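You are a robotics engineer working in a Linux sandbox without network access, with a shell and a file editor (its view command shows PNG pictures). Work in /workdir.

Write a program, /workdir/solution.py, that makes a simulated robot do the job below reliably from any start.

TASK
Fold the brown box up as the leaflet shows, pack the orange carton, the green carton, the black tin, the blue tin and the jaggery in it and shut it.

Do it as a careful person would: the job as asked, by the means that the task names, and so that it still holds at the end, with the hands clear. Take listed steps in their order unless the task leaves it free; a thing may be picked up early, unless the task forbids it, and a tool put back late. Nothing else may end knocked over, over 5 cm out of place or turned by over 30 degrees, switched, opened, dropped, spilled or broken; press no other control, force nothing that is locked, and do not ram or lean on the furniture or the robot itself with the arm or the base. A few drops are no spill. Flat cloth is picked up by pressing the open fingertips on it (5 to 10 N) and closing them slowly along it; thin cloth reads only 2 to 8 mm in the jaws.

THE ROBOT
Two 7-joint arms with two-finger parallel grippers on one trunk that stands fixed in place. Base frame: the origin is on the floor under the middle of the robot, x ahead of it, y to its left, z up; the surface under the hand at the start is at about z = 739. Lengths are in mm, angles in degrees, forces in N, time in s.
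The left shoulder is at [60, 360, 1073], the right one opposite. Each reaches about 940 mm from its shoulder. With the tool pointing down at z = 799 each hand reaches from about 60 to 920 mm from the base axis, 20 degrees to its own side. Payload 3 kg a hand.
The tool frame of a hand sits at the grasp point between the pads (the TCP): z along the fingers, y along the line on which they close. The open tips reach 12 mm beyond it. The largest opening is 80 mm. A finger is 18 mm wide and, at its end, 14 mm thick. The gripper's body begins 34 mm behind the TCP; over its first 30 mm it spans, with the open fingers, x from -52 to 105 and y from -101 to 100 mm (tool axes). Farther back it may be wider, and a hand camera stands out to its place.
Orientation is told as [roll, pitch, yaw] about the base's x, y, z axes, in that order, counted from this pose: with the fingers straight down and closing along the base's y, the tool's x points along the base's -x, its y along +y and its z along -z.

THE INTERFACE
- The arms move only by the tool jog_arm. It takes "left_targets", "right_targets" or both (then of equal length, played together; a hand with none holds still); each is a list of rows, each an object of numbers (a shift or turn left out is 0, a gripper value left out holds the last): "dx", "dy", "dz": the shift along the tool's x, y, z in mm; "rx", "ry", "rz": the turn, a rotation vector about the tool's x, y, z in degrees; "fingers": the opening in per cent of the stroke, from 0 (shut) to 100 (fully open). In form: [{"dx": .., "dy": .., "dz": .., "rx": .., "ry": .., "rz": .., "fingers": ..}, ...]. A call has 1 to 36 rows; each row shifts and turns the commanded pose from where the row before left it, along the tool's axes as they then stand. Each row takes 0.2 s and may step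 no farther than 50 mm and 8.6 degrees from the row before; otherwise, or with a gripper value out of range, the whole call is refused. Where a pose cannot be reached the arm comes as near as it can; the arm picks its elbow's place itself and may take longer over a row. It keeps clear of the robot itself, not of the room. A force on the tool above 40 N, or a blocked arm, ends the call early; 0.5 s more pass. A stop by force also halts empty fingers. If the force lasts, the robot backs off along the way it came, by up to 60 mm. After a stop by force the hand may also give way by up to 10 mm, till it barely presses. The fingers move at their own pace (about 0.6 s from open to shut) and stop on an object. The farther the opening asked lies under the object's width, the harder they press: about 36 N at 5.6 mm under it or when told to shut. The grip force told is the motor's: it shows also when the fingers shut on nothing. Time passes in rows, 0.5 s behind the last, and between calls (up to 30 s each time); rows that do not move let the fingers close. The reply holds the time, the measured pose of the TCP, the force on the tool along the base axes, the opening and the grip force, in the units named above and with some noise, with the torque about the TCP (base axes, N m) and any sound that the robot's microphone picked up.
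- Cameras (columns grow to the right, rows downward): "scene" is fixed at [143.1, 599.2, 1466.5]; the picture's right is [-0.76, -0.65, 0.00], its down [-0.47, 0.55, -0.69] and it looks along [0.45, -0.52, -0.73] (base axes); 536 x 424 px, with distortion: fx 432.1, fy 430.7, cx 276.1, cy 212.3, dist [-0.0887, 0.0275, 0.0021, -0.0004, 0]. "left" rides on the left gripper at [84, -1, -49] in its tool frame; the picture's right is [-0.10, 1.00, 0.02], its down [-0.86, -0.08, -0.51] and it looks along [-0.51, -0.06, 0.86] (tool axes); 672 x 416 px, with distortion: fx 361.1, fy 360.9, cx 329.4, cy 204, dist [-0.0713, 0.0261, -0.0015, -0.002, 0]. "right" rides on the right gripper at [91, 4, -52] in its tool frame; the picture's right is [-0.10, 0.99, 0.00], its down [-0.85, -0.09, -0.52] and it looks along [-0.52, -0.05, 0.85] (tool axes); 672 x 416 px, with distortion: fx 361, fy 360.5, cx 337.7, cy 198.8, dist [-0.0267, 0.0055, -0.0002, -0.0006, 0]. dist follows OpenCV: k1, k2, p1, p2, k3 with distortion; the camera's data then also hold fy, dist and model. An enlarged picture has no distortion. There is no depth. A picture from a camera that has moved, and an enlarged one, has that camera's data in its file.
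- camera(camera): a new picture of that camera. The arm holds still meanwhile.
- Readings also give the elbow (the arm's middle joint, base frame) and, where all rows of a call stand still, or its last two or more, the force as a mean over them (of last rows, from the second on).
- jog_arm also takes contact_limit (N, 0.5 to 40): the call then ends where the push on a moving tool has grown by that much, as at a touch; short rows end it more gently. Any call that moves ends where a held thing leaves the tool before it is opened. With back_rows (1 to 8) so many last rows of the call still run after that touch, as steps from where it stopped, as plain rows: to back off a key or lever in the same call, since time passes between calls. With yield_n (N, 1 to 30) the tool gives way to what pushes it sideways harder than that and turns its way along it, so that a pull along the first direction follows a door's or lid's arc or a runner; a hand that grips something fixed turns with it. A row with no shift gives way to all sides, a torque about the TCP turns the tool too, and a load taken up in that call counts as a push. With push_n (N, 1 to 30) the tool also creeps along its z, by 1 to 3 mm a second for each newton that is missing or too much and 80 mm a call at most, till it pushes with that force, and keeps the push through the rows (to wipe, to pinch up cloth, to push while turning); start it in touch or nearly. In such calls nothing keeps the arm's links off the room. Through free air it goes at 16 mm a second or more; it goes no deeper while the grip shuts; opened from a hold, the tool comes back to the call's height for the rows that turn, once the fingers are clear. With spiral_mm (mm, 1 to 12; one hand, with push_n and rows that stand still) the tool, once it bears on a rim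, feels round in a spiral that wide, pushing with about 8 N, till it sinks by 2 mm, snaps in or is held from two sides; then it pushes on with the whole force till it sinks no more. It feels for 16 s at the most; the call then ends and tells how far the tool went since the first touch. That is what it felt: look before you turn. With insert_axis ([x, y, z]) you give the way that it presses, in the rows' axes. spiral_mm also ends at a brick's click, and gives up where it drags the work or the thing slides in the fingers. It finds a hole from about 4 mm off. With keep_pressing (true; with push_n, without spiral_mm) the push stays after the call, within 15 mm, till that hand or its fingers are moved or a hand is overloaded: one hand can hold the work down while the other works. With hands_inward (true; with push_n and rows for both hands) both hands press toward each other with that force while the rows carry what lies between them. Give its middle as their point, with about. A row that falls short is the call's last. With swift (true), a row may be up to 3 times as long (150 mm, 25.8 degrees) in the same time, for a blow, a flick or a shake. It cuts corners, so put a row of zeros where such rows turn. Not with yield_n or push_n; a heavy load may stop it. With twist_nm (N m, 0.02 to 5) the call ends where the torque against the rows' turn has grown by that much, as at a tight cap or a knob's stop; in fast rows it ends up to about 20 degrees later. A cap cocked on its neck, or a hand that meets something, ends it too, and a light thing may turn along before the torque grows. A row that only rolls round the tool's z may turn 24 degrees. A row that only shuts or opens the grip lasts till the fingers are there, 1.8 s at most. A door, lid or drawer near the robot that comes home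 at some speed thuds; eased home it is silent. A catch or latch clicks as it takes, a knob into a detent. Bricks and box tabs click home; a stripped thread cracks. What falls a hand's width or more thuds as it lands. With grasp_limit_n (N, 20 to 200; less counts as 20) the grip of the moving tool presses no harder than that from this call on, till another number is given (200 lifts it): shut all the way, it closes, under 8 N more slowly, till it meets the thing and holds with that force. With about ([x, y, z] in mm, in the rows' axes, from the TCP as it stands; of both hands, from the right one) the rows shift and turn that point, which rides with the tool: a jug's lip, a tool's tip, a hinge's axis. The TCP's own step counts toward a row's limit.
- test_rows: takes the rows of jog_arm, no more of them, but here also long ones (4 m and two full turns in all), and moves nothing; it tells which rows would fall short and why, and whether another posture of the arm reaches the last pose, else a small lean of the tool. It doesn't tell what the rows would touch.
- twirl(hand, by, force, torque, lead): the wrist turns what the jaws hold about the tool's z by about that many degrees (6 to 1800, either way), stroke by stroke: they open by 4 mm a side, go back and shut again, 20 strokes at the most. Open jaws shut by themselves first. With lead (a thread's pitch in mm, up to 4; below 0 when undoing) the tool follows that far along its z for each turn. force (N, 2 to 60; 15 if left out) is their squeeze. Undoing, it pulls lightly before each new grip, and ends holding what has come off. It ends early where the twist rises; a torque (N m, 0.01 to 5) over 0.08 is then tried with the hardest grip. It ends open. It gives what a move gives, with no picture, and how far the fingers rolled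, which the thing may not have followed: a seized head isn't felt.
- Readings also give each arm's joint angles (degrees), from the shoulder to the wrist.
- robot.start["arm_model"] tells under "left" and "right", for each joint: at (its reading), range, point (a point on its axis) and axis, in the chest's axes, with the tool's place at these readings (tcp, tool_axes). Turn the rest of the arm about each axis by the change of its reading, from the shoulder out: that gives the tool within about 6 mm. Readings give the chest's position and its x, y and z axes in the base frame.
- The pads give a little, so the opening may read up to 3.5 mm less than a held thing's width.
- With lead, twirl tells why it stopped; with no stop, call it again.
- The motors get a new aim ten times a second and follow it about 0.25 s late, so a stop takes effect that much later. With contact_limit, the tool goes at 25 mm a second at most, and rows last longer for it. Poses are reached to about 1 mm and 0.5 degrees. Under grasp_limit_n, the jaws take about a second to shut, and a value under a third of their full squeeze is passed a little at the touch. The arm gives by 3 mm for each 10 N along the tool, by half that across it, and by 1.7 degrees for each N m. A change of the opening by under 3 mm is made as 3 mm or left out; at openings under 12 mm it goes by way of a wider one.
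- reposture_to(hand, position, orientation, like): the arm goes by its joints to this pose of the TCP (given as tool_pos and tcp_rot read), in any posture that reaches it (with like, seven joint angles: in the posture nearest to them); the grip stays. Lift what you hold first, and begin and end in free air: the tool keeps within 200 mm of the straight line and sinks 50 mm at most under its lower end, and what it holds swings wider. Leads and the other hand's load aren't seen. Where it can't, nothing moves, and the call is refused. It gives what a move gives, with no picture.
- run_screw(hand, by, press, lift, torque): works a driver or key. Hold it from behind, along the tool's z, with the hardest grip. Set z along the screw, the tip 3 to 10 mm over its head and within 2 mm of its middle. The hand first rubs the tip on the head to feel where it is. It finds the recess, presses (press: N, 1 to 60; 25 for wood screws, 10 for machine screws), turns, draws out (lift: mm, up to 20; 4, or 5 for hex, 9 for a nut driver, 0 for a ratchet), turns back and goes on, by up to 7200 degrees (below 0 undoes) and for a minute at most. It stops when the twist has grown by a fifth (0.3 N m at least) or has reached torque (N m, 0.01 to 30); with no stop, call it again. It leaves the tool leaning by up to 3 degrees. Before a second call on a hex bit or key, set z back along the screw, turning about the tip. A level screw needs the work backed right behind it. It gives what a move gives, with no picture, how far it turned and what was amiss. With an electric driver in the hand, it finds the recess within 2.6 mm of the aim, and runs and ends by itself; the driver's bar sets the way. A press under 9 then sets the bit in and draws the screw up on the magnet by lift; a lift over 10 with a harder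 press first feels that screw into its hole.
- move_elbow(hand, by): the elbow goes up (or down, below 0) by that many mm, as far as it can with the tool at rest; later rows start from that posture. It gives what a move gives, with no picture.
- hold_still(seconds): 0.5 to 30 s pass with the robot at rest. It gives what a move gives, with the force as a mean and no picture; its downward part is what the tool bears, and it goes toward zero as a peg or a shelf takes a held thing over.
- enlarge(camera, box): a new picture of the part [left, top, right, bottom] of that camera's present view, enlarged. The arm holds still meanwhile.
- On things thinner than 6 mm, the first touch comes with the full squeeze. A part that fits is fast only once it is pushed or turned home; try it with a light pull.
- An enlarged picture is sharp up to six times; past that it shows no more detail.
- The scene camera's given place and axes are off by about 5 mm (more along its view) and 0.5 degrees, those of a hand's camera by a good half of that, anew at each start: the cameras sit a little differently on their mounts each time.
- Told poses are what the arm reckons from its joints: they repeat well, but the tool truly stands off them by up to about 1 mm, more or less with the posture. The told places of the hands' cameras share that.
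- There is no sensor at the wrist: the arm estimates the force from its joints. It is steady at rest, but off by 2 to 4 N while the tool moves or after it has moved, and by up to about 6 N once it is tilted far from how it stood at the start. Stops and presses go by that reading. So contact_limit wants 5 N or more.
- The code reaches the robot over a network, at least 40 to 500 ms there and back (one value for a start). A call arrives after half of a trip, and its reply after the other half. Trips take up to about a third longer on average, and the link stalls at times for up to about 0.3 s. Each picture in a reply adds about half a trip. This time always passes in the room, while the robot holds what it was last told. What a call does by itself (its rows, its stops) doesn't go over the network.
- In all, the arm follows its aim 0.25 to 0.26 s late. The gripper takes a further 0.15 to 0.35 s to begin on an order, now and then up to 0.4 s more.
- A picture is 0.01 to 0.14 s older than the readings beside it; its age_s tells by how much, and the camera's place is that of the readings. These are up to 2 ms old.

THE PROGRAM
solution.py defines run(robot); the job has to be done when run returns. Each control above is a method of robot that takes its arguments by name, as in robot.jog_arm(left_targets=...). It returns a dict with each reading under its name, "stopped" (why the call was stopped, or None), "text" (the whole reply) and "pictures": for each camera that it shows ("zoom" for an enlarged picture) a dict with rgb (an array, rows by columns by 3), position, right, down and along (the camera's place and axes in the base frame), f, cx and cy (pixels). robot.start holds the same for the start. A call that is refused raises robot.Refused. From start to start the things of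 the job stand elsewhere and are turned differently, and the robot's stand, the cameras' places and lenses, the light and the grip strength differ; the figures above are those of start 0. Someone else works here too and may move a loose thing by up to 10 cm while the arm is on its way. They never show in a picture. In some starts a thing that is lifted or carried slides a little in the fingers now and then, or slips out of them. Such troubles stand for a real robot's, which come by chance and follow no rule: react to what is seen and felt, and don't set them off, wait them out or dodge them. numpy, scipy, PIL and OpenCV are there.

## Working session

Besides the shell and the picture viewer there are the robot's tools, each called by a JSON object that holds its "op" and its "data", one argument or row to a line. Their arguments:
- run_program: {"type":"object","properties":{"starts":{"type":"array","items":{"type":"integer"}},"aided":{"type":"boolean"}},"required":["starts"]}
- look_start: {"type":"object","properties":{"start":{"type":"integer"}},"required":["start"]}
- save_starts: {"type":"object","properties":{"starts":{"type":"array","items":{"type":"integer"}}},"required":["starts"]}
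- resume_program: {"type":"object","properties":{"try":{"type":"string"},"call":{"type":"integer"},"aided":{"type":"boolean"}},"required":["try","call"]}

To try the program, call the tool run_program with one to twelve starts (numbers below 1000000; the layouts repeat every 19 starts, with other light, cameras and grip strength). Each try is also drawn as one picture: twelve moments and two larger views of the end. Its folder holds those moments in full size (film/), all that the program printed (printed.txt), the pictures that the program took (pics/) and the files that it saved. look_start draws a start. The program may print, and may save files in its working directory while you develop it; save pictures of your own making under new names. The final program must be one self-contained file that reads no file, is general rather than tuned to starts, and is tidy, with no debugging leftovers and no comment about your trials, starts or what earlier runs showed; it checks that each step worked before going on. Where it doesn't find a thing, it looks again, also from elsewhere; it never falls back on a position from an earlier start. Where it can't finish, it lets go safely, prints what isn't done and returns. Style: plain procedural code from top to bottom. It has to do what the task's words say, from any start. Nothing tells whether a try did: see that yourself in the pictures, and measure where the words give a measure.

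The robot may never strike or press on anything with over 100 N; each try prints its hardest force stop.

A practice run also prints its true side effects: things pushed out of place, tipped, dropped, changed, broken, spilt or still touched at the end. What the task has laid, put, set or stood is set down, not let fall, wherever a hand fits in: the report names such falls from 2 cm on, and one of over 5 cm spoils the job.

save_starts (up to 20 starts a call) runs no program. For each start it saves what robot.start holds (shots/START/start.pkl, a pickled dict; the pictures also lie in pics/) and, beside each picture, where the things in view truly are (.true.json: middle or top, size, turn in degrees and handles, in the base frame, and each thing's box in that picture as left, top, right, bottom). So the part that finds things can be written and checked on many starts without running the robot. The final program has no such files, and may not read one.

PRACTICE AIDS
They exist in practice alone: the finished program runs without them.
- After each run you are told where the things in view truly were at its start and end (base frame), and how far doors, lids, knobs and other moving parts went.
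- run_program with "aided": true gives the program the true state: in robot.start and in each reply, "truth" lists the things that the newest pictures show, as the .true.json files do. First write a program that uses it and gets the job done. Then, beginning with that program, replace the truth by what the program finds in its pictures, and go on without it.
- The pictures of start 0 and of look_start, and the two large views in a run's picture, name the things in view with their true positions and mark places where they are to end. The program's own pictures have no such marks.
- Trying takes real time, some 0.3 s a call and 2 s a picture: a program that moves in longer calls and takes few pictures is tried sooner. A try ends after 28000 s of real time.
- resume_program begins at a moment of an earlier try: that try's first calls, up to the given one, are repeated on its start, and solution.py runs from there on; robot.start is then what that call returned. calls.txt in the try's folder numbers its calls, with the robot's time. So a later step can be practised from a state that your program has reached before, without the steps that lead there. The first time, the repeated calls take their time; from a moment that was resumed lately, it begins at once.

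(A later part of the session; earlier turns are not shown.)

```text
truly, at the start (base frame, mm): brown box middle [591.0, 204.0, 743.0], turned -131.0 degrees; orange carton middle [540.0, -14.0, 759.0], turned 35.0 degrees; brown box inside top [592.0, 203.0, 745.0], turned -131.0 degrees; green carton middle [502.0, -118.0, 759.0], turned -95.0 degrees; black tin middle [608.0, -76.0, 759.0], turned -3.0 degrees; blue tin middle [563.0, -151.0, 759.0], turned -91.0 degrees; jaggery middle [640.0, -197.0, 759.0], turned -54.0 degrees; brown box left side middle [668.0, 292.0, 743.0], turned to 0.0 degrees (shut 90.0, open 0.0); remedy board middle [583.0, -128.0, 745.0], turned 50.0 degrees; brown box left back ear middle [746.0, 224.0, 743.0], turned to 0.0 degrees (shut 90.0, open 0.0); brown box back wall middle [669.0, 136.0, 743.0], turned to -0.0 degrees (shut 90.0, open 0.0); brown box front wall middle [512.0, 273.0, 743.0], turned to -0.0 degrees (shut 90.0, open 0.0); brown box left front ear middle [589.0, 361.0, 743.0], turned to -0.0 degrees (shut 90.0, open 0.0); brown box wall top middle [491.0, 292.0, 743.0], turned to -0.0 degrees (shut 90.0, open 0.0); brown box right side middle [514.0, 116.0, 743.0], turned to 0.0 degrees (shut 90.0, open 0.0); brown box lid middle [744.0, 71.0, 743.0], turned to 0.0 degrees (shut 90.0, open 0.0)
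truly, at the end (base frame, mm): brown box left lid wing middle [551.0, 279.0, 774.0], turned to 93.9 degrees (shut 90.0, open 0.0); brown box right lid wing middle [554.0, 109.0, 774.0], turned to 96.2 degrees (shut 90.0, open 0.0); brown box left side middle [547.0, 285.0, 768.0], turned to 90.8 degrees (shut 90.0, open 0.0); brown box right side middle [550.0, 102.0, 768.0], turned to 90.6 degrees (shut 90.0, open 0.0); brown box lid middle [556.0, 194.0, 793.0], turned to 92.7 degrees (shut 90.0, open 0.0); brown box wall top middle [473.0, 192.0, 794.0], turned to 81.2 degrees (shut 90.0, open 0.0); remedy board middle [583.0, -116.0, 745.0], turned 50.0 degrees; brown box back wall middle [629.0, 195.0, 768.0], turned to 87.5 degrees (shut 90.0, open 0.0); brown box lid flap middle [481.0, 192.0, 772.0], turned to 87.0 degrees (shut 90.0, open 0.0); brown box inner wall middle [477.0, 192.0, 770.0], turned to 97.9 degrees (shut 90.0, open 0.0); brown box front wall middle [469.0, 192.0, 768.0], turned to 89.5 degrees (shut 90.0, open 0.0)
truly, parts that move: brown box left side turns from 90 (shut) to 0 (open) degrees: 0 at the start, 0 to 155.4 on the way, 90.8 at the end; brown box left back ear turns from 90 (shut) to 0 (open) degrees: 0 at the start, -60.9 to 159 on the way, 89.5 at the end; brown box back wall turns from 90 (shut) to 0 (open) degrees: -0 at the start, -1.8 to 90.6 on the way, 87.5 at the end; brown box front wall turns from 90 (shut) to 0 (open) degrees: -0 at the start, -0 to 90.5 on the way, 89.5 at the end; brown box left front ear turns from 90 (shut) to 0 (open) degrees: -0 at the start, -61 to 153.8 on the way, 89.6 at the end; brown box wall top turns from 90 (shut) to 0 (open) degrees: -0 at the start, -0.1 to 98.2 on the way, 81.2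 at the end; brown box right side turns from 90 (shut) to 0 (open) degrees: 0 at the start, 0 to 152.9 on the way, 90.6 at the end; brown box lid turns from 90 (shut) to 0 (open) degrees: 0 at the start, -0.1 to 92.7 on the way, 92.7 at the end
The box is folded, packed and shut.

start 141: the program ran to its end; ended at 981 s after 512 calls; force stops 0; side effects: none; picture: runs/111_start141/film.png
truly, at the start (base frame, mm): brown box middle [629.0, 204.0, 747.0], turned -61.0 degrees; orange carton middle [533.0, -94.0, 764.0], turned -177.0 degrees; brown box inside top [630.0, 205.0, 749.0], turned -61.0 degrees; green carton middle [544.0, -178.0, 764.0], turned -9.0 degrees; black tin middle [625.0, -191.0, 764.0], turned -55.0 degrees; blue tin middle [614.0, -111.0, 764.0], turned -180.0 degrees; jaggery middle [682.0, -146.0, 764.0], turned 78.0 degrees; brown box left side middle [572.0, 306.0, 747.0], turned to 0.0 degrees (shut 90.0, open 0.0); brown box left front ear middle [480.0, 255.0, 747.0], turned to -0.0 degrees (shut 90.0, open 0.0); brown box front wall middle [537.0, 154.0, 747.0], turned to -0.0 degrees (shut 90.0, open 0.0); brown box wall top middle [513.0, 140.0, 747.0], turned to -0.0 degrees (shut 90.0, open 0.0); brown box left back ear middle [663.0, 357.0, 747.0], turned to 0.0 degrees (shut 90.0, open 0.0); brown box inner wall middle [488.0, 126.0, 747.0], turned to -0.0 degrees (shut 90.0, open 0.0); brown box back wall middle [720.0, 255.0, 747.0], turned to -0.0 degrees (shut 90.0, open 0.0); remedy board middle [608.0, -131.0, 750.0], turned 95.0 degrees; brown box right side middle [685.0, 102.0, 747.0], turned to 0.0 degrees (shut 90.0, open 0.0)
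truly, at the end (base frame, mm): brown box right lid wing middle [518.0, 67.0, 778.0], turned to 97.2 degrees (shut 90.0, open 0.0); brown box left lid wing middle [478.0, 233.0, 778.0], turned to 91.8 degrees (shut 90.0, open 0.0); brown box right side middle [516.0, 60.0, 772.0], turned to 90.9 degrees (shut 90.0, open 0.0); brown box left side middle [473.0, 237.0, 772.0], turned to 90.5 degrees (shut 90.0, open 0.0); brown box lid middle [501.0, 150.0, 797.0], turned to 92.7 degrees (shut 90.0, open 0.0); brown box back wall middle [573.0, 167.0, 772.0], turned to 87.5 degrees (shut 90.0, open 0.0); brown box wall top middle [421.0, 131.0, 798.0], turned to 81.5 degrees (shut 90.0, open 0.0); brown box lid flap middle [429.0, 133.0, 776.0], turned to 87.0 degrees (shut 90.0, open 0.0); brown box inner wall middle [424.0, 132.0, 774.0], turned to 97.6 degrees (shut 90.0, open 0.0); brown box front wall middle [417.0, 130.0, 772.0], turned to 89.5 degrees (shut 90.0, open 0.0); remedy board middle [608.0, -131.0, 750.0], turned 95.0 degrees
truly, parts that move: brown box left side turns from 90 (shut) to 0 (open) degrees: 0 at the start, 0 to 155.5 on the way, 90.5 at the end; brown box left front ear turns from 90 (shut) to 0 (open) degrees: -0 at the start, -61.3 to 155.3 on the way, 89.6 at the end; brown box front wall turns from 90 (shut) to 0 (open) degrees: -0 at the start, -0 to 90.7 on the way, 89.5 at the end; brown box wall top turns from 90 (shut) to 0 (open) degrees: -0 at the start, -0.1 to 98.3 on the way, 81.5 at the end; brown box left back ear turns from 90 (shut) to 0 (open) degrees: 0 at the start, -61.3 to 158.4 on the way, 90.3 at the end; brown box inner wall turns from 90 (shut) to 0 (open) degrees: -0 at the start, -0 to 105.1 on the way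, 97.6 at the end; brown box back wall turns from 90 (shut) to 0 (open) degrees: -0 at the start, -2.1 to 90.6 on the way, 87.5 at the end; brown box right side turns from 90 (shut) to 0 (open) degrees: 0 at the start, 0 to 153.9 on the way, 90.9 at the end
The box is folded, packed and shut.

start 143: the program ran to its end; ended at 1123 s after 516 calls; force stops 0; side effects: none; picture: runs/111_start143/film.png
truly, at the start (base frame, mm): brown box middle [497.0, 96.0, 742.0], turned -54.0 degrees; orange carton middle [565.0, -157.0, 758.0], turned -22.0 degrees; brown box inside top [498.0, 97.0, 744.0], turned -54.0 degrees; green carton middle [650.0, -212.0, 758.0], turned -37.0 degrees; black tin middle [642.0, -322.0, 758.0], turned 122.0 degrees; blue tin middle [526.0, -291.0, 758.0], turned 32.0 degrees; jaggery middle [550.0, -375.0, 758.0], turned -29.0 degrees; remedy board middle [598.0, -275.0, 744.0], turned -16.0 degrees; yellow towel middle [369.0, -611.0, 761.0], its own corners [[397.0, -719.0, 742.0], [444.0, -662.0, 755.0], [308.0, -488.0, 742.0], [402.0, -684.0, 784.0]], 18% lying open; brown box right side middle [565.0, 2.0, 742.0], turned to 0.0 degrees (shut 90.0, open 0.0); brown box right back ear middle [649.0, 62.0, 742.0], turned to 0.0 degrees (shut 90.0, open 0.0); brown box back wall middle [582.0, 157.0, 742.0], turned to -0.0 degrees (shut 90.0, open 0.0); brown box right front ear middle [480.0, -60.0, 742.0], turned to -0.0 degrees (shut 90.0, open 0.0); brown box right lid wing middle [727.0, 131.0, 742.0], turned to 0.0 degrees (shut 90.0, open 0.0); brown box front wall middle [412.0, 35.0, 742.0], turned to -0.0 degrees (shut 90.0, open 0.0); brown box lid middle [662.0, 215.0, 742.0], turned to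 0.0 degrees (shut 90.0, open 0.0)
truly, at the end (base frame, mm): brown box middle [539.0, 219.0, 742.0], turned -80.0 degrees; brown box right lid wing middle [558.0, 136.0, 773.0], turned to 97.1 degrees (shut 90.0, open 0.0); brown box left lid wing middle [528.0, 305.0, 772.0], turned to 91.2 degrees (shut 90.0, open 0.0); brown box right side middle [555.0, 129.0, 767.0], turned to 90.7 degrees (shut 90.0, open 0.0); brown box left side middle [523.0, 308.0, 767.0], turned to 91.5 degrees (shut 90.0, open 0.0); brown box lid middle [546.0, 220.0, 792.0], turned to 92.9 degrees (shut 90.0, open 0.0); brown box back wall middle [618.0, 233.0, 767.0], turned to 87.5 degrees (shut 90.0, open 0.0); brown box wall top middle [464.0, 205.0, 793.0], turned to 80.3 degrees (shut 90.0, open 0.0); brown box lid flap middle [472.0, 207.0, 771.0], turned to 86.8 degrees (shut 90.0, open 0.0); brown box inner wall middle [468.0, 206.0, 769.0], turned to 98.8 degrees (shut 90.0, open 0.0); brown box front wall middle [461.0, 205.0, 767.0], turned to 89.5 degrees (shut 90.0, open 0.0); remedy leaflet middle [888.0, 74.0, 873.0], turned -102.0 degrees
truly, parts that move: brown box right side turns from 90 (shut) to 0 (open) degrees: 0 at the start, 0 to 151.3 on the way, 90.7 at the end; brown box right back ear turns from 90 (shut) to 0 (open) degrees: 0 at the start, -46.7 to 158 on the way, 89.5 at the end; brown box back wall turns from 90 (shut) to 0 (open) degrees: -0 at the start, -15.7 to 90.6 on the way, 87.5 at the end; brown box right front ear turns from 90 (shut) to 0 (open) degrees: -0 at the start, -46.8 to 152.8 on the way, 89.6 at the end; brown box right lid wing turns from 90 (shut) to 0 (open) degrees: 0 at the start, -0.2 to 164.1 on the way, 97.1 at the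 end; brown box front wall turns from 90 (shut) to 0 (open) degrees: -0 at the start, -0 to 90.6 on the way, 89.5 at the end; brown box lid turns from 90 (shut) to 0 (open) degrees: 0 at the start, 0 to 92.9 on the way, 92.9 at the end; brown box wall top turns from 90 (shut) to 0 (open) degrees: -0 at the start, -0 to 98.3 on the way, 80.3 at the end
The box is folded, packed and shut.
```

View /workdir/runs/111_start127/film.png

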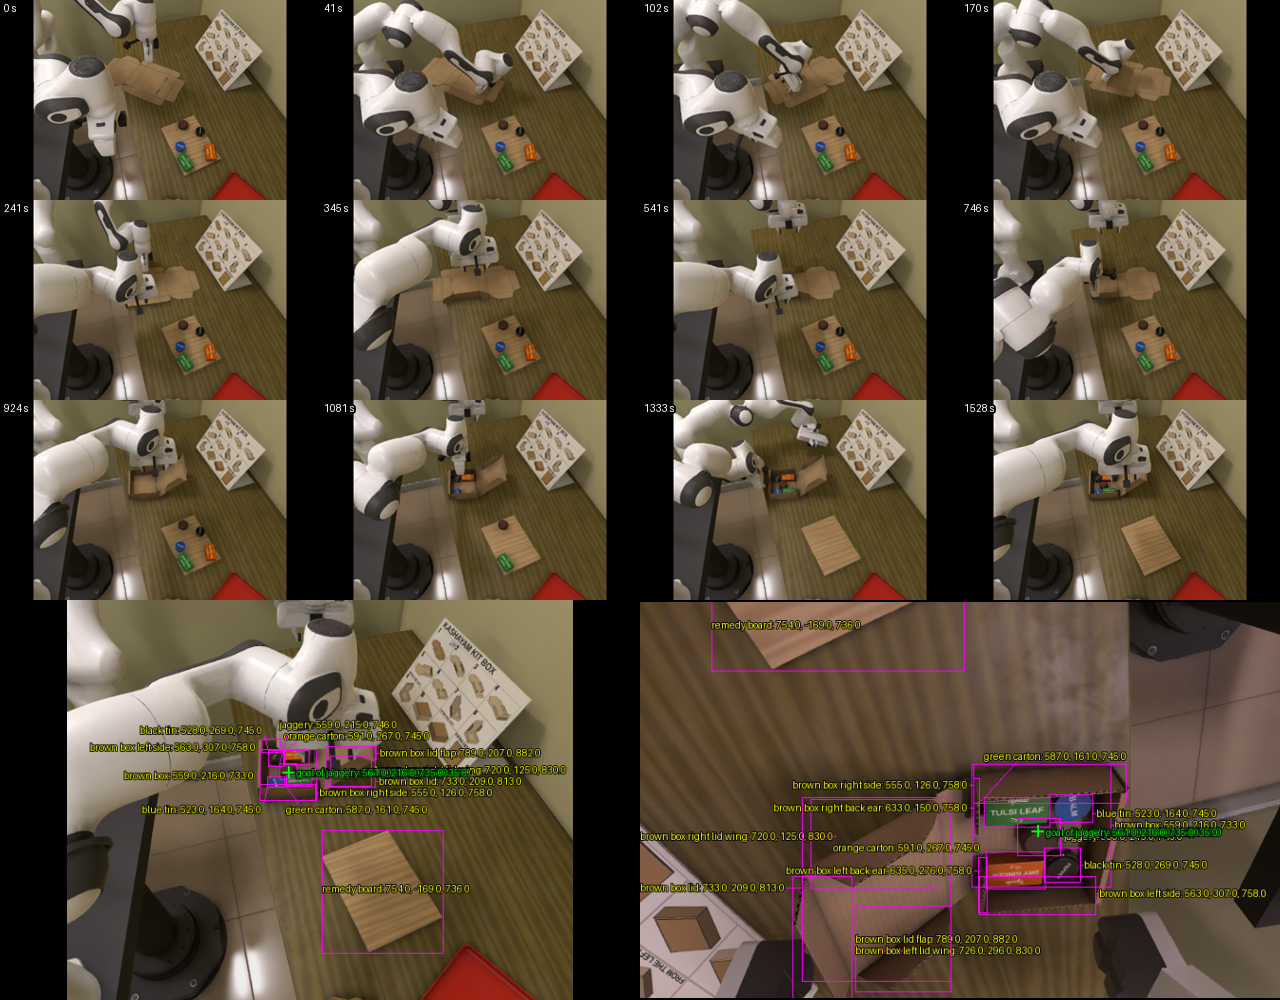

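```bash
cd /workdir; awk '$4!="jog_arm" && $1>255 && !($4=="camera" && $1>470 && $1<620){printf "%s %d %s; ", $1,$2,substr($4,1,4)}' runs/111_start127/calls.txt; echo; tail -32 runs/111_start127/calls.txt | awk '{printf "%s %s %s; ", $1,$2,substr($4,1,4)}'
```

```text
256 664 hold; 260 672 repo; 264 680 repo; 267 685 came; 268 685 came; 277 717 hold; 281 725 repo; 286 735 repo; 289 740 came; 290 740 came; 297 761 repo; 300 778 hold; 306 793 repo; 310 809 hold; 316 837 hold; 322 852 repo; 331 883 hold; 340 904 repo; 344 914 repo; 347 918 came; 348 918 came; 350 924 came; 352 929 came; 354 932 came; 356 936 came; 358 941 came; 360 943 came; 362 946 came; 374 968 came; 376 970 came; 383 981 came; 385 983 came; 387 987 came; 389 989 came; 391 992 came; 403 1012 came; 405 1014 came; 412 1026 came; 414 1028 came; 416 1032 came; 418 1034 came; 420 1036 came; 422 1038 came; 437 1065 came; 439 1067 came; 446 1079 came; 448 1081 came; 450 1085 came; 452 1087 came; 454 1089 came; 466 1112 came; 468 1114 came; 470 1116 came; 531 1212 repo; 537 1228 repo; 576 1282 repo; 580 1291 repo; 592 1327 repo; 639 1389 repo; 643 1399 repo; 646 1402 came; 647 1403 came; 649 1409 came; 650 1409 came; 652 1418 came; 653 1418 came; 655 1434 repo; 694 1486 repo; 698 1496 repo; 701 1500 came; 702 1501 came; 704 1506 came; 705 1507 came; 707 1515 came; 708 1515 came; 
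679 1468.0 jog_; 680 1469.0 jog_; 681 1470.1 jog_; 682 1471.1 jog_; 683 1472.2 jog_; 684 1473.3 jog_; 685 1474.3 jog_; 686 1475.4 jog_; 687 1476.5 jog_; 688 1477.6 jog_; 689 1478.7 jog_; 690 1479.8 jog_; 691 1480.9 jog_; 692 1482.4 jog_; 693 1485.8 jog_; 694 1486.9 repo; 695 1488.9 jog_; 696 1490.5 jog_; 697 1492.8 jog_; 698 1496.8 repo; 699 1498.9 jog_; 700 1500.0 jog_; 701 1500.4 came; 702 1501.0 came; 703 1506.3 jog_; 704 1506.7 came; 705 1507.2 came; 706 1514.7 jog_; 707 1515.1 came; 708 1515.8 came; 709 1526.7 jog_; 710 1527.8 jog_; 
```

```bash
cd /workdir && ls && wc -l solution.py && diff solution.py dev/final_111.py && echo same && ls -d */ | head -50
```

```text
dev
final.sh
mk.sh
mont.py
pics
runs
shots
solution.py
src
src_old
start0
1481 solution.py
same
dev/
pics/
runs/
shots/
src/
src_old/
start0/
```

```bash
cd /workdir && cat dev/packed.py && python dev/packed.py 111
```

```text
"""the last close picture of the right hand in each try: the packed box before shutting"""
import sys,glob,json,cv2,numpy as np
ims=[]
for d in sorted(sum((glob.glob('/workdir/runs/%s_*'%p) for p in sys.argv[1:]),[])):
    F=sorted(glob.glob(d+'/pics/*_right.json'),key=lambda f:int(f.split('/')[-1].split('_')[0]))
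    f=([f for f in F if json.load(open(f))['position'][2]<1000] or F)[-1]
    im=cv2.resize(cv2.imread(f[:-4]+'png')[:,90:590],(300,250),interpolation=cv2.INTER_AREA); cv2.putText(im,d.split('/')[-1],(3,243),0,.5,(255,255,255),1); ims.append(im)
ims+=[ims[0]*0]*(-len(ims)%4); cv2.imwrite('/tmp/m.png',np.vstack([np.hstack(ims[k:k+4]) for k in range(0,len(ims),4)]))
```

View /tmp/m.png

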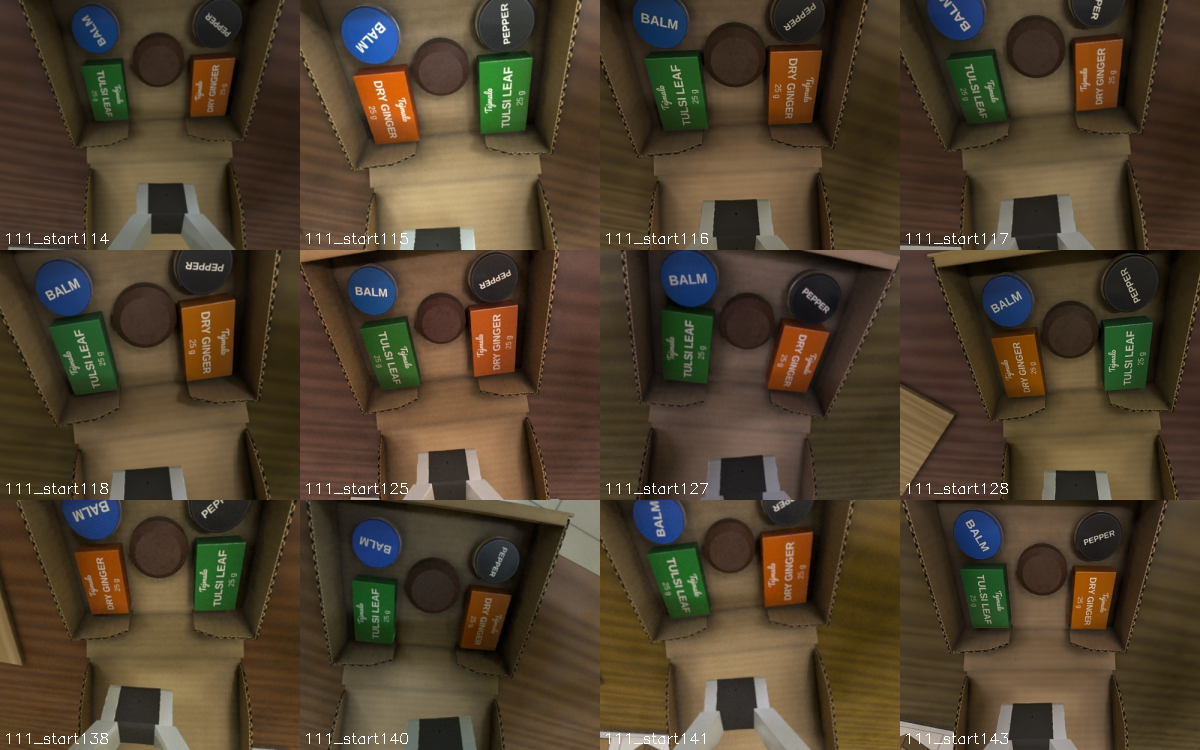

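```bash
cd /workdir && cat src/a_motion.py src/f_lid.py
```

```text
"""Folds the mailer box in the leaflet's order, packs the five things into it and shuts it.

Places are in mm in the box's frame: the origin lies on the table under the middle of the box's floor,
x points to its right side, y toward the lid, z up. s is -1 for the left and +1 for the right hand or side.
A pose is (position, axes, opening); an opening of None leaves the fingers as they are.
"""
import contextlib
import functools
import re

import cv2
import numpy as np
from scipy import ndimage
from scipy.optimize import least_squares
from scipy.spatial.distance import cdist
from scipy.spatial.transform import Rotation

LEFT, MIDDLE, RIGHT = -1, 0, 1
HAND = {LEFT: 'left', RIGHT: 'right'}
FRONT, BACK = -1, 1
END = {FRONT: 'front', BACK: 'back'}
DOWN = np.diag([-1.0, 1.0, -1.0])
TIP = 12.2                                          # the fingertips' reach beyond the TCP
UPRIGHT_POSTURE = {LEFT: [-93, 28, 85, 142, -42, 44, -56], RIGHT: [-19, 20, 51, 128, -23, 42, -52]}  # joint angles that keep the elbows apart
LEVEL_POSTURE = [20, 55, -15, 95, 100, 100, 75]     # joint angles for a hand that points across the box
LOOKOUTS = np.array([(140, 50, 280), (190, 20, 380), (220, 100, 310)])   # where the hands stand to look at the box

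SETTING_TIME = 8                                    # how long a crease is held bent, so that it takes a set
LID_SLOPE = 55                                      # how steep the lid stands while its wings are bent

STAND_FRONT = 210                                   # how far the robot's own stand reaches ahead
MAP_MIDDLE, MAP_CELLS, MAP_PITCH = (600, 130), 100, 5
WORKING_PLACE, WORKING_LEEWAY = (475, 160, -76), (55, 50, 7)    # x, y and turn at which both arms reach all of the box
RIGHT_HALF = np.array([620, -220])                  # the middle of the table before the right arm
HANDS_ROOM = np.array([(168, -60, 0), (168, 0, 0), (168, 70, 0), (155, -140, 0), (155, 140, 0), (-180, 325, 0), (70, 320, 0)])

# Usual sizes, and the girth at some heights over the foot.
CARTON = dict(round=False, length=70.5, width=42.5, girths={0: 1, 20: 1})
TIN = dict(round=True, length=44, width=44, girths={0: 1, 20: 1})
LUMP = dict(round=True, length=52.5, width=52.5, girths={0: 1, 12: 1, 20: 0.73})
# Colours against the card's, as shade, red over green and blue over green, with their spreads.
THINGS = {'orange carton': dict(CARTON, tint=(-0.22, 0.36, -0.5), spread=(0.35, 0.11, 0.45)),
          'green carton': dict(CARTON, tint=(-0.32, -0.7, -0.27), spread=(0.35, 0.22, 0.22)),
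          'black tin': dict(TIN, tint=(-0.9, -0.13, 0.2), spread=(0.4, 0.07, 0.17)),
          'blue tin': dict(TIN, tint=(-0.27, -0.65, 0.84), spread=(0.35, 0.27, 0.22)),
          'jaggery': dict(LUMP, tint=(-0.68, 0.07, 0.13), spread=(0.28, 0.07, 0.13), side=MIDDLE)}
IN_SHADOW = np.array([2, 1, 1])                     # how much wider the spreads are inside the box
ON_BOARD, ELSEWHERE = 8, 3                          # heights on which a thing lies
FAINT_MATCH, CLEAR_MATCH = 0.3, 0.45

PLACE = ('x', 'y', 'yaw')
TABS = 2
# How the panels stand that the front's tabs lock.
LOCKED = {'front wall': 90, 'wall top': 83, 'inner wall': 96, 'left front ear': 90, 'right front ear': 90}
DIRECTIONS = 12
FAINT_EDGE = 0.012
FAINT_LIKENESS, CLEAR_LIKENESS = 0.62, 0.8          # how much of the box's edges a picture shows where they should be

state = {'mounts': {s: np.zeros(6) for s in HAND}, 'settled': ['z']}


# ---------------------------------------------------------------- geometry

def vec(*values):
    return np.array(values, float)


def sind(angle):
    return np.sin(np.radians(angle))


def cosd(angle):
    return np.cos(np.radians(angle))


def turn(axis, angle):
    return cv2.Rodrigues(vec(*axis) * np.radians(angle))[0]


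def rx(angle):
    return turn((1, 0, 0), angle)


def ry(angle):
    return turn((0, 1, 0), angle)


def rz(angle):
    return turn((0, 0, 1), angle)


def ramp(first, last, step):
    return np.linspace(first, last, int(np.ceil(abs(last - first) / step)) + 1)


def at(place, axes, point=(0, 0, 0), opening=None):
    """The pose that puts a point of the tool at a place."""
    return vec(*place) - axes @ vec(*point), axes, opening


def about(pivot, rotation, pose):
    return vec(*pivot) + rotation @ (pose[0] - vec(*pivot)), rotation @ pose[1], pose[2]


def shifted(pose, x=0, y=0, z=0):
    return pose[0] + vec(x, y, z), pose[1], pose[2]


def with_opening(pose, opening):
    return pose[0], pose[1], opening


def outward(s, lean=0):
    """Axes of a hand that points down and closes along y, with its camera and its lean to side s."""
    return ry(s * lean) @ rz(90 + 90 * s) @ DOWN


def on_face(angle, radius):
    """Along and across the flat card: a point on the outer face of a panel that is bent by angle."""
    return radius * cosd(angle) + 1.5 * sind(angle), radius * sind(angle) - 1.5 * cosd(angle)


def shoulder(s):
    return vec(60, -360 * s)


def to_base(pose):
    return state['origin'] + rz(state['yaw']) @ pose[0], rz(state['yaw']) @ pose[1], pose[2]


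def to_box(pose):
    return rz(-state['yaw']) @ (pose[0] - state['origin']), rz(-state['yaw']) @ pose[1], pose[2]


# ---------------------------------------------------------------- motion

def require(condition, trouble):
    if not condition:
        raise RuntimeError(trouble)


def call(control, **arguments):
    try:
        reply = getattr(state['robot'], control)(**arguments)
    except state['robot'].Refused as refusal:
        raise RuntimeError(f'{control} was refused: {refusal}') from refusal
    if 'left_tool_pos' in reply:
        state['reply'] = reply
    state['clicks'] += sum(line.count('click') for line in reply['text'].split('\n') if line.startswith('heard'))
    return reply


def reading(s, name):
    return np.array(state['reply'][HAND[s] + '_' + name], float)


def measured(s):
    axes = Rotation.from_euler('xyz', reading(s, 'tcp_rot'), degrees=True).as_matrix() @ DOWN
    return to_box((reading(s, 'tool_pos'), axes, None))


def aim(s):
    return to_box(state['aim'][s])


def cut_up(ways, step, swing):
    """Cuts the ways of the hands into equally many short steps."""
    steps, now = {s: [] for s in ways}, {s: aim(s) for s in ways}
    for k in range(max(map(len, ways.values()))):
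        goal = {s: way[min(k, len(way) - 1)] for s, way in ways.items()}
        shift = {s: goal[s][0] - now[s][0] for s in ways}
        spin = {s: Rotation.from_matrix(now[s][1].T @ goal[s][1]).as_rotvec(degrees=True) for s in ways}
        count = 1 + int(max(max(np.linalg.norm(shift[s]) / step, np.linalg.norm(spin[s]) / swing) for s in ways) * 0.999)
        for s in ways:
            steps[s] += [(now[s][0] + shift[s] * part, now[s][1] @ turn(spin[s], part), goal[s][2])
                         for part in np.arange(1, count + 1) / count]
        now = goal
    return steps


def as_rows(start, steps):
    rows = []
    for (place, axes, _), (next_place, next_axes, opening) in zip([start] + steps, steps):
        change = np.r_[axes.T @ (next_place - place), Rotation.from_matrix(axes.T @ next_axes).as_rotvec(degrees=True)]
        rows.append(dict(zip(('dx', 'dy', 'dz', 'rx', 'ry', 'rz'), change.tolist())))
        if opening is not None:
            rows[-1]['fingers'] = float(np.clip(opening / 0.8, 0, 100))
    return rows


def move_hands(ways, step=40, swing=8, rewind=1, loosely=False, **options):
    """Moves the hands along their ways. Returns False where a touch that was asked for, or a lost load, ended the move.

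    Where card slips from between the fingers, the hands take up their ways again rewind steps earlier.
    Moved loosely, a hand may stay where its arm's posture takes it no farther.
    """
    ways = {s: way if isinstance(way, list) else [way] for s, way in ways.items()}
    for _ in range(30):
        ways = cut_up(ways, step, swing)
        count = max(map(len, ways.values()))
        reply = call('jog_arm', **{HAND[s] + '_targets': as_rows(aim(s), ways[s][:36]) for s in ways}, **options)
        short = re.findall(r'(\w+) hand out of reach.*row (\d+).*short by ([\d.]+) mm and ([\d.]+) deg', reply['text'])
        done = min(int(short[0][1]) if short else 36, count)
        for s in ways:
            state['aim'][s] = to_base(ways[s][done - 1])
        for hand, *_ in short:
            s = LEFT if hand == 'left' else RIGHT
            state['aim'][s] = to_base(measured(s))
        if any(float(distance) > 15 or float(angle) > 12 for *_, distance, angle in short):
            break
        if reply['stopped']:
            # A stop makes both hands give way, so the hand at rest is sent back to its place too.
            for s in HAND:
                ways.setdefault(s, [with_opening(aim(s), None)] * count)
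                state['aim'][s] = to_base(measured(s))
            slipped = 'left the tool' in reply['stopped']
            require(slipped or 'contact_limit' in options, reply['stopped'])
            if rewind is None or not slipped:
                return False
            done = min(int(re.search(r'row (\d+)', reply['stopped'] + ' row 36').group(1)), done)
            done, rewind = max(0, done - rewind), rewind // 2
        if done == count:
            return True
        ways = {s: way[done:] for s, way in ways.items()}
    require(loosely, 'a pose is out of reach')
    return False


def move(s, way, **options):
    return move_hands({s: way}, **options)


def set_fingers(s, opening, **options):
    move(s, with_opening(aim(s), opening), **options)
    return float(reading(s, 'opening'))


def wait(seconds):
    call('hold_still', seconds=seconds)


def repose(s, pose, posture):
    """Takes the arm by its joints to a pose in free air. Where it finds no way, it tries from higher up and partly turned."""
    place, axes, _ = to_base(pose)
    angles = Rotation.from_matrix(axes @ DOWN).as_euler('xyz', degrees=True)
    for _ in range(4):
        with contextlib.suppress(RuntimeError):
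            call('reposture_to', hand=HAND[s], position=place.tolist(), orientation=angles.tolist(), like=posture)
            state['aim'][s] = to_base(pose)
            return
        spin = Rotation.from_matrix(pose[1] @ aim(s)[1].T).as_rotvec(degrees=True)
        move(s, shifted(about(aim(s)[0], turn(spin, 0.4), aim(s)), z=25), loosely=True)
    raise RuntimeError('the arm finds no way into its posture')


def raised(pose, height):
    return shifted(pose, z=max(0, height - pose[0][2]))


def reach(s, pose, height=110):
    """Goes up, across at a safe height and slowly down to a pose."""
    move(s, [raised(with_opening(aim(s), None), height), raised(pose, height)])
    move(s, pose, step=15)


def take_posture(s, posture=None):
    """Takes a hand beside the box, pointing down, and swings its elbow outward."""
    beside = to_box((vec(520, state['origin'][1] - s * 240, state['origin'][2] + 170), rz(-80) @ outward(s), 80))
    move(s, (beside[0], aim(s)[1], 80) if aim(s)[1][2, 2] > -0.5 else beside, loosely=True)
    repose(s, beside, posture or UPRIGHT_POSTURE[s])


def withdraw(s):
    """Lifts a hand out of the work and takes it to where its camera overlooks the box."""
    here = with_opening(aim(s), None)
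    if here[0][2] < 270:
        move(s, [shifted(here, z=10), shifted(here, z=25), raised(shifted(here, z=25), 130)], loosely=True)
        require(aim(s)[0][2] > 80, 'a hand does not come clear of the box')
        take_posture(s)
        move(s, [raised(aim(s), 240), (LOOKOUTS[0] * (s, 1, 1), outward(s), 80)])


def let_go():
    """Sets down what is held and draws both hands back out of the work, the one that pinches the card last."""
    for s in sorted(HAND, key=lambda s: -reading(s, 'opening')):
        opening = reading(s, 'opening')
        state['aim'][s] = to_base(measured(s))
        if opening > 30 and reading(s, 'finger_force') > 8:
            move(s, shifted(aim(s), z=15 - aim(s)[0][2]), step=5, rewind=None, contact_limit=8)
        place, axes, _ = aim(s)
        if opening > 1:
            set_fingers(s, opening + 25 if axes[2, 2] < -0.8 else 80, grasp_limit_n=200)
        if place[2] < 270:
            move(s, (place - 110 * axes[:, 2], axes, None), step=8, loosely=True)


def attempt(action, *arguments):
    """Runs an action and lets go where it goes wrong. Either way, the caller looks what has come of it."""
    try:
        action(*arguments)
    except RuntimeError:
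        let_go()


# ---------------------------------------------------------------- folding the lid

def on_lid(pose, wall, lid=0, pitch=0):
    """A pose given on the flat lid, once the back wall and the lid are bent so far and the box is tipped forward."""
    return about((0, -80, 0.5), rx(pitch), about((0, 79, 1.5), rx(wall - pitch), about((0, 129.2, 1.5), rx(lid), pose)))


def beside_lid(s, x, z, opening, pad=-1):
    """A hand that points across the flat lid, with the tip of its lower (-1) or upper (+1) pad at x and z over the card."""
    axes = np.array([[0, 1, 0], [0, 0, -s], [-s, 0, 0]], float).T
    return at((s * x, 227, 1.5 + z), axes, (0, -s * pad * opening / 2, TIP), opening)


def wing_grip(s, angle, wall=LID_SLOPE, back=0, opening=0):
    """A hand that holds a wing by its faces."""
    grip = about((s * 110, 227, 0), rz(s * 12), beside_lid(s, 110 + back, -opening / 2, opening))
    return on_lid(about((s * 87, 0, 1.5), ry(-s * angle), grip), wall)


def flap_grip(angle, wall, back=0, opening=0):
    grip = at((20, 297, 1.5), rx(-90) @ outward(RIGHT, 38), (0, 0, TIP + back), opening)
    return on_lid(about((0, 277.3, 1.5), rx(angle), grip), wall)


def level_hand(s, pose):
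    move(s, (vec(s * 240, 45, 220), outward(s), pose[2]))
    repose(s, pose, LEVEL_POSTURE)


def raise_back():
    """Tips the box forward to get a finger under the lid, and carries the back wall upright."""
    # With the palm down on the wall's edge, the box cannot turn between the fingers.
    grip = (-45, 5.5, 0)
    take_side(*grip)
    carry = beside_lid(LEFT, 92, -1.5, 30)
    slope = max(state['box'].get('back wall', 0), 38)
    tip = slope - state['box'].get('back wall', 0)
    move(RIGHT, [side_grip(*grip, pitch) for pitch in ramp(0, tip, 4)])
    entry = [on_lid(beside_lid(LEFT, x, -1.5 * tip - 10, 80), slope, pitch=tip) for x in (200, 92)]
    level_hand(LEFT, entry[0])
    move(LEFT, [entry[1], on_lid(carry, slope, pitch=tip)], step=15)
    stages = [(np.interp(k, (0, 7, 14), (slope, 56, 95)), np.interp(k, (0, 7), (tip, 0))) for k in range(15)]
    move_hands({LEFT: [on_lid(carry, wall, pitch=pitch) for wall, pitch in stages], RIGHT: [side_grip(*grip, pitch) for _, pitch in stages]})
    wait(SETTING_TIME)
    move(LEFT, [on_lid(carry, wall) for wall in ramp(90, LID_SLOPE, 5)] + [wing_grip(LEFT, 0, back=back, opening=13) for back in (-14, 0)])
    require(set_fingers(LEFT, 0) > 1, 'the left wing is not between the fingers')
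    set_fingers(RIGHT, 40)
    move(RIGHT, shifted(aim(RIGHT), z=85))
    level_hand(RIGHT, on_lid(beside_lid(RIGHT, 220, 40, 60), LID_SLOPE))


def crease_wings():
    """Cranks both wings up by their faces, so that they stay a little raised."""
    move(RIGHT, [wing_grip(RIGHT, 0, back=back, opening=60) for back in (40, 0)], step=15)
    require(set_fingers(RIGHT, 0) > 1, 'the right wing is not between the fingers')
    move_hands({s: [wing_grip(s, angle) for angle in ramp(4, 68, 4)] for s in HAND})
    wait(5)
    move_hands({s: [wing_grip(s, angle) for angle in ramp(68, 30, 4)] for s in HAND})


def clasp(s, wall):
    """The lid and its doubled wing loosely between the fingers."""
    return on_lid(beside_lid(s, 45, -1.5, 15), wall)


def bend_wing(s, wall):
    """Pushes a wing well past square with the upper finger, while the lower finger comes to back the lid."""
    def at_edge(angle):
        x, z, early = 87 + on_face(angle, 41)[0], 41 * sind(angle), np.interp(angle, (55, 85), (1, 0))
        return about((s * x, 0, 1.5 + z), ry(-s * 12 * early), beside_lid(s, x, z - 8, 50, 1))

    def at_face(angle):
        x, z = on_face(angle, 33)
        return beside_lid(s, 87 + x, z, z + np.interp(angle, (100, 125), (17, 2)), 1)

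    arc = [at_edge(angle) for angle in ramp(25, 85, 5)] + [at_face(angle) for angle in ramp(90, 145, 5)]
    set_fingers(s, 30)
    move(s, [wing_grip(s, 30, wall, 30, 30), on_lid(shifted(arc[0], x=s * 15), wall)], step=15)
    move(s, [on_lid(pose, wall) for pose in arc] + [clasp(s, wall)], step=8, rewind=14)


def free_wing(s, wall):
    """Opens the clasp and follows the wing's edge outward with the upper finger."""
    def follow(angle):
        x, z = on_face(angle, 41)
        return on_lid(beside_lid(s, 82 + x, z, z + np.interp(angle, (140, 160), (6, 2)), 1), wall)

    move(s, [follow(angle) for angle in ramp(160, 100, 6)], step=6)
    for x in (76, 200):
        move(s, on_lid(beside_lid(s, x, 54, 75, 1), wall), step=20)


def fold_lid():
    """One hand holds the lid by a wing or by its flap while the other hand bends the next part."""
    def crank_flap(start, end):
        stages = np.linspace(start, end, abs(end[0] - start[0]) // 4)
        move_hands({RIGHT: [flap_grip(*stage) for stage in stages], LEFT: [clasp(LEFT, wall) for _, wall in stages]})

    # The flap's angle, and the back wall's at which the right hand reaches the flap.
    flat, bent, rested = (0, 82), (92, 48), (48, 64)
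    first = flat if state['box'].get('lid flap', 0) < 25 else rested
    raise_back()
    if state['box'].get('right lid wing', 0) < 50:
        crease_wings()
        bend_wing(RIGHT, LID_SLOPE)
        wait(SETTING_TIME)
        free_wing(RIGHT, LID_SLOPE)
    move(LEFT, [wing_grip(LEFT, 30, wall) for wall in ramp(LID_SLOPE, first[1], 4)])
    take_posture(RIGHT)
    move(RIGHT, [raised(aim(RIGHT), 290), flap_grip(*first, 60, 50)])
    move(RIGHT, flap_grip(*first, 0, 50), step=10)
    require(set_fingers(RIGHT, 0) > 1, 'the flap is not between the fingers')
    bend_wing(LEFT, first[1])
    crank_flap(first, bent)
    wait(3)
    crank_flap(bent, rested)
    free_wing(LEFT, rested[1])
    set_fingers(RIGHT, 70)
    move(RIGHT, [flap_grip(*rested, 42, 70), shifted(flap_grip(*rested, 50, 70), 80, -60)], step=10)


def rebend_wing(s):
    """Bends a wing once more, while the other hand holds the lid by the other wing from above."""
    def grip(wall, back=0, opening=0):
        pose = at((-s * 87, 202, 24), rx(-35) @ rz(90) @ DOWN, (0, 0, TIP + back), opening)
        return on_lid(about((-s * 87, 0, 1.5), ry(s * (state['box'][HAND[-s] + ' lid wing'] - 90)), pose), wall)

    slope = state['box']['back wall']
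    require(state['box'][HAND[-s] + ' lid wing'] > 70, 'neither wing stands')
    level_hand(s, on_lid(beside_lid(s, 220, 40, 60), LID_SLOPE))
    reach(-s, grip(slope, 45, 40), 200)
    move(-s, grip(slope, 0, 40), step=10)
    require(set_fingers(-s, 0) > 1, 'the wing is not between the fingers')
    move(-s, [grip(wall) for wall in ramp(slope, LID_SLOPE, 3)])
    bend_wing(s, LID_SLOPE)
    wait(2 * SETTING_TIME)
    free_wing(s, LID_SLOPE)
    move(-s, [grip(wall) for wall in ramp(LID_SLOPE, slope, 3)])
    set_fingers(-s, 40)
    move(-s, grip(slope, 100, 40), step=20)


def square_wings():
    for s in HAND:
        wing = HAND[s] + ' lid wing'
        square = {wing: (90, 95, 120)}
        if state['box'][wing] < 90 and survey(square):
            achieve(square, rebend_wing, s)


# ---------------------------------------------------------------- shutting

def astride_corner(flap, lid):
    """The right hand with one fingertip on the lid and the other on the flap."""
    y, z = on_face(flap, 24)
    return on_lid(spanning(10, (277.3 + y, 1.5 + z), (239, 0)), 90, lid)


def lid_press(lid, roll, opening):
    """The rear fingertip of the right hand on the lid."""
    return at(on_lid((vec(10, 239, 0), DOWN, None), 90, lid)[0], rx(roll) @ outward(RIGHT), (0, -opening / 2, TIP), opening)


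def wall_stop(end, x, y, z):
    """Two fingertips side by side outside the front or the back wall, with the hand leaning away from the box."""
    return at((x, end * y, z), rx(-35 if end > 0 else 18) @ rz(-end * 90) @ DOWN, (-9, 0, TIP), 70)


def prop(x, wall, lid=0):
    """The shut fingers of the left hand across the outside of the lid, with the wrist kept off the table."""
    behind = 21 * abs(cosd(wall + lid - 70)) + 9 * abs(sind(wall + lid - 70))
    lean = np.interp(wall, (15, 32), (16, 0))
    place = on_lid(at((-x - 100 * sind(lean), 250, -behind), DOWN), wall, lid)[0]
    return at(place, ry(lean) @ on_lid(beside_lid(LEFT, 0, 0, 0), 70)[1], (0, 0, TIP), 0)


def tuck_lid():
    """Swings the lid over, bends its flap in between the fingers and presses it home behind the front wall."""
    square_wings()
    low = np.clip(state['box']['back wall'] + state['box']['lid'] * 0.7 - 6, 17, 72)
    level_hand(LEFT, prop(200, 55))
    reach(RIGHT, wall_stop(FRONT, -30, 100, 30))
    move(RIGHT, wall_stop(FRONT, -30, 81, 30), step=6)
    move(LEFT, [prop(130, low), prop(52, low)], step=20)
    rise = [prop(52, wall) for wall in ramp(low, 90, 4)]
    move(LEFT, rise)
    if not move(LEFT, [prop(52, 90, lid) for lid in ramp(4, 48, 4)], contact_limit=14):
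        move(LEFT, rise[::-1], step=12)
        raise RuntimeError('a wing meets a side wall')
    wait(2)
    move(RIGHT, [wall_stop(FRONT, -30, 110, 35), wall_stop(FRONT, 0, 130, 170)])
    reach(RIGHT, shifted(lid_press(47, -25, 80), z=15), 200)
    move(RIGHT, lid_press(48, -25, 80), step=5)
    move(LEFT, [prop(52, 90, 42), prop(130, 90, 42), prop(230, 90, 42)], step=25)
    move(RIGHT, [lid_press(lid, roll, 80) for lid, roll in ((55, -20), (60, -10))], step=5)
    take_posture(LEFT)
    move(RIGHT, astride_corner(70, 60), step=5, swing=4)
    move(LEFT, wall_stop(BACK, -165, 130, 200))
    reach(LEFT, wall_stop(BACK, -15, 110, 45), 130)
    move(LEFT, wall_stop(BACK, -15, 78.5, 45), step=6)
    move(RIGHT, [astride_corner(flap, 62) for flap in ramp(80, 115, 8)], step=5, swing=4)
    for lid in (70, 73, 76):
        move(RIGHT, astride_corner(115, lid), step=4)
    opening = aim(RIGHT)[2]
    move(RIGHT, [lid_press(lid, roll, opening) for lid, roll in ((78, 15), (80, 5), (82, 0), (89.5, -3))], step=3, swing=3)
    wait(SETTING_TIME)
    move(LEFT, [wall_stop(BACK, -15, 110, 50), wall_stop(BACK, -15, 130, 130), wall_stop(BACK, -165, 130, 200)])


def press_lid():
    reach(RIGHT, lid_press(72, -3, 30), 150)
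    move(RIGHT, lid_press(89.5, -3, 30), step=3, contact_limit=25)
    wait(SETTING_TIME)


def lid_gape():
    return 180 - state['box']['back wall'] - state['box']['lid']


def looks_shut():
    return not survey({'back wall': (80, 88, 100), 'lid': (78, 92, 99), 'lid flap': (20, 88, 140)}, CLEAR_LIKENESS) and lid_gape() < 3


def push_from_edge():
    """Slides the shut box back till all of it stands on the table."""
    way = 22 - min(inside_edge(s * 93, -81) for s in HAND)
    if way > 5:
        reach(RIGHT, wall_stop(FRONT, 0, 105, 25))
        move(RIGHT, [wall_stop(FRONT, 0, y, 25) for y in (81 - way, 81 - way, 105)], step=5)
        x, y, _ = to_base(at((0, way, 0), DOWN))[0]
        adopt(dict(state['box'], x=x, y=y))
        require(looks_shut(), 'the lid has come open again')
```

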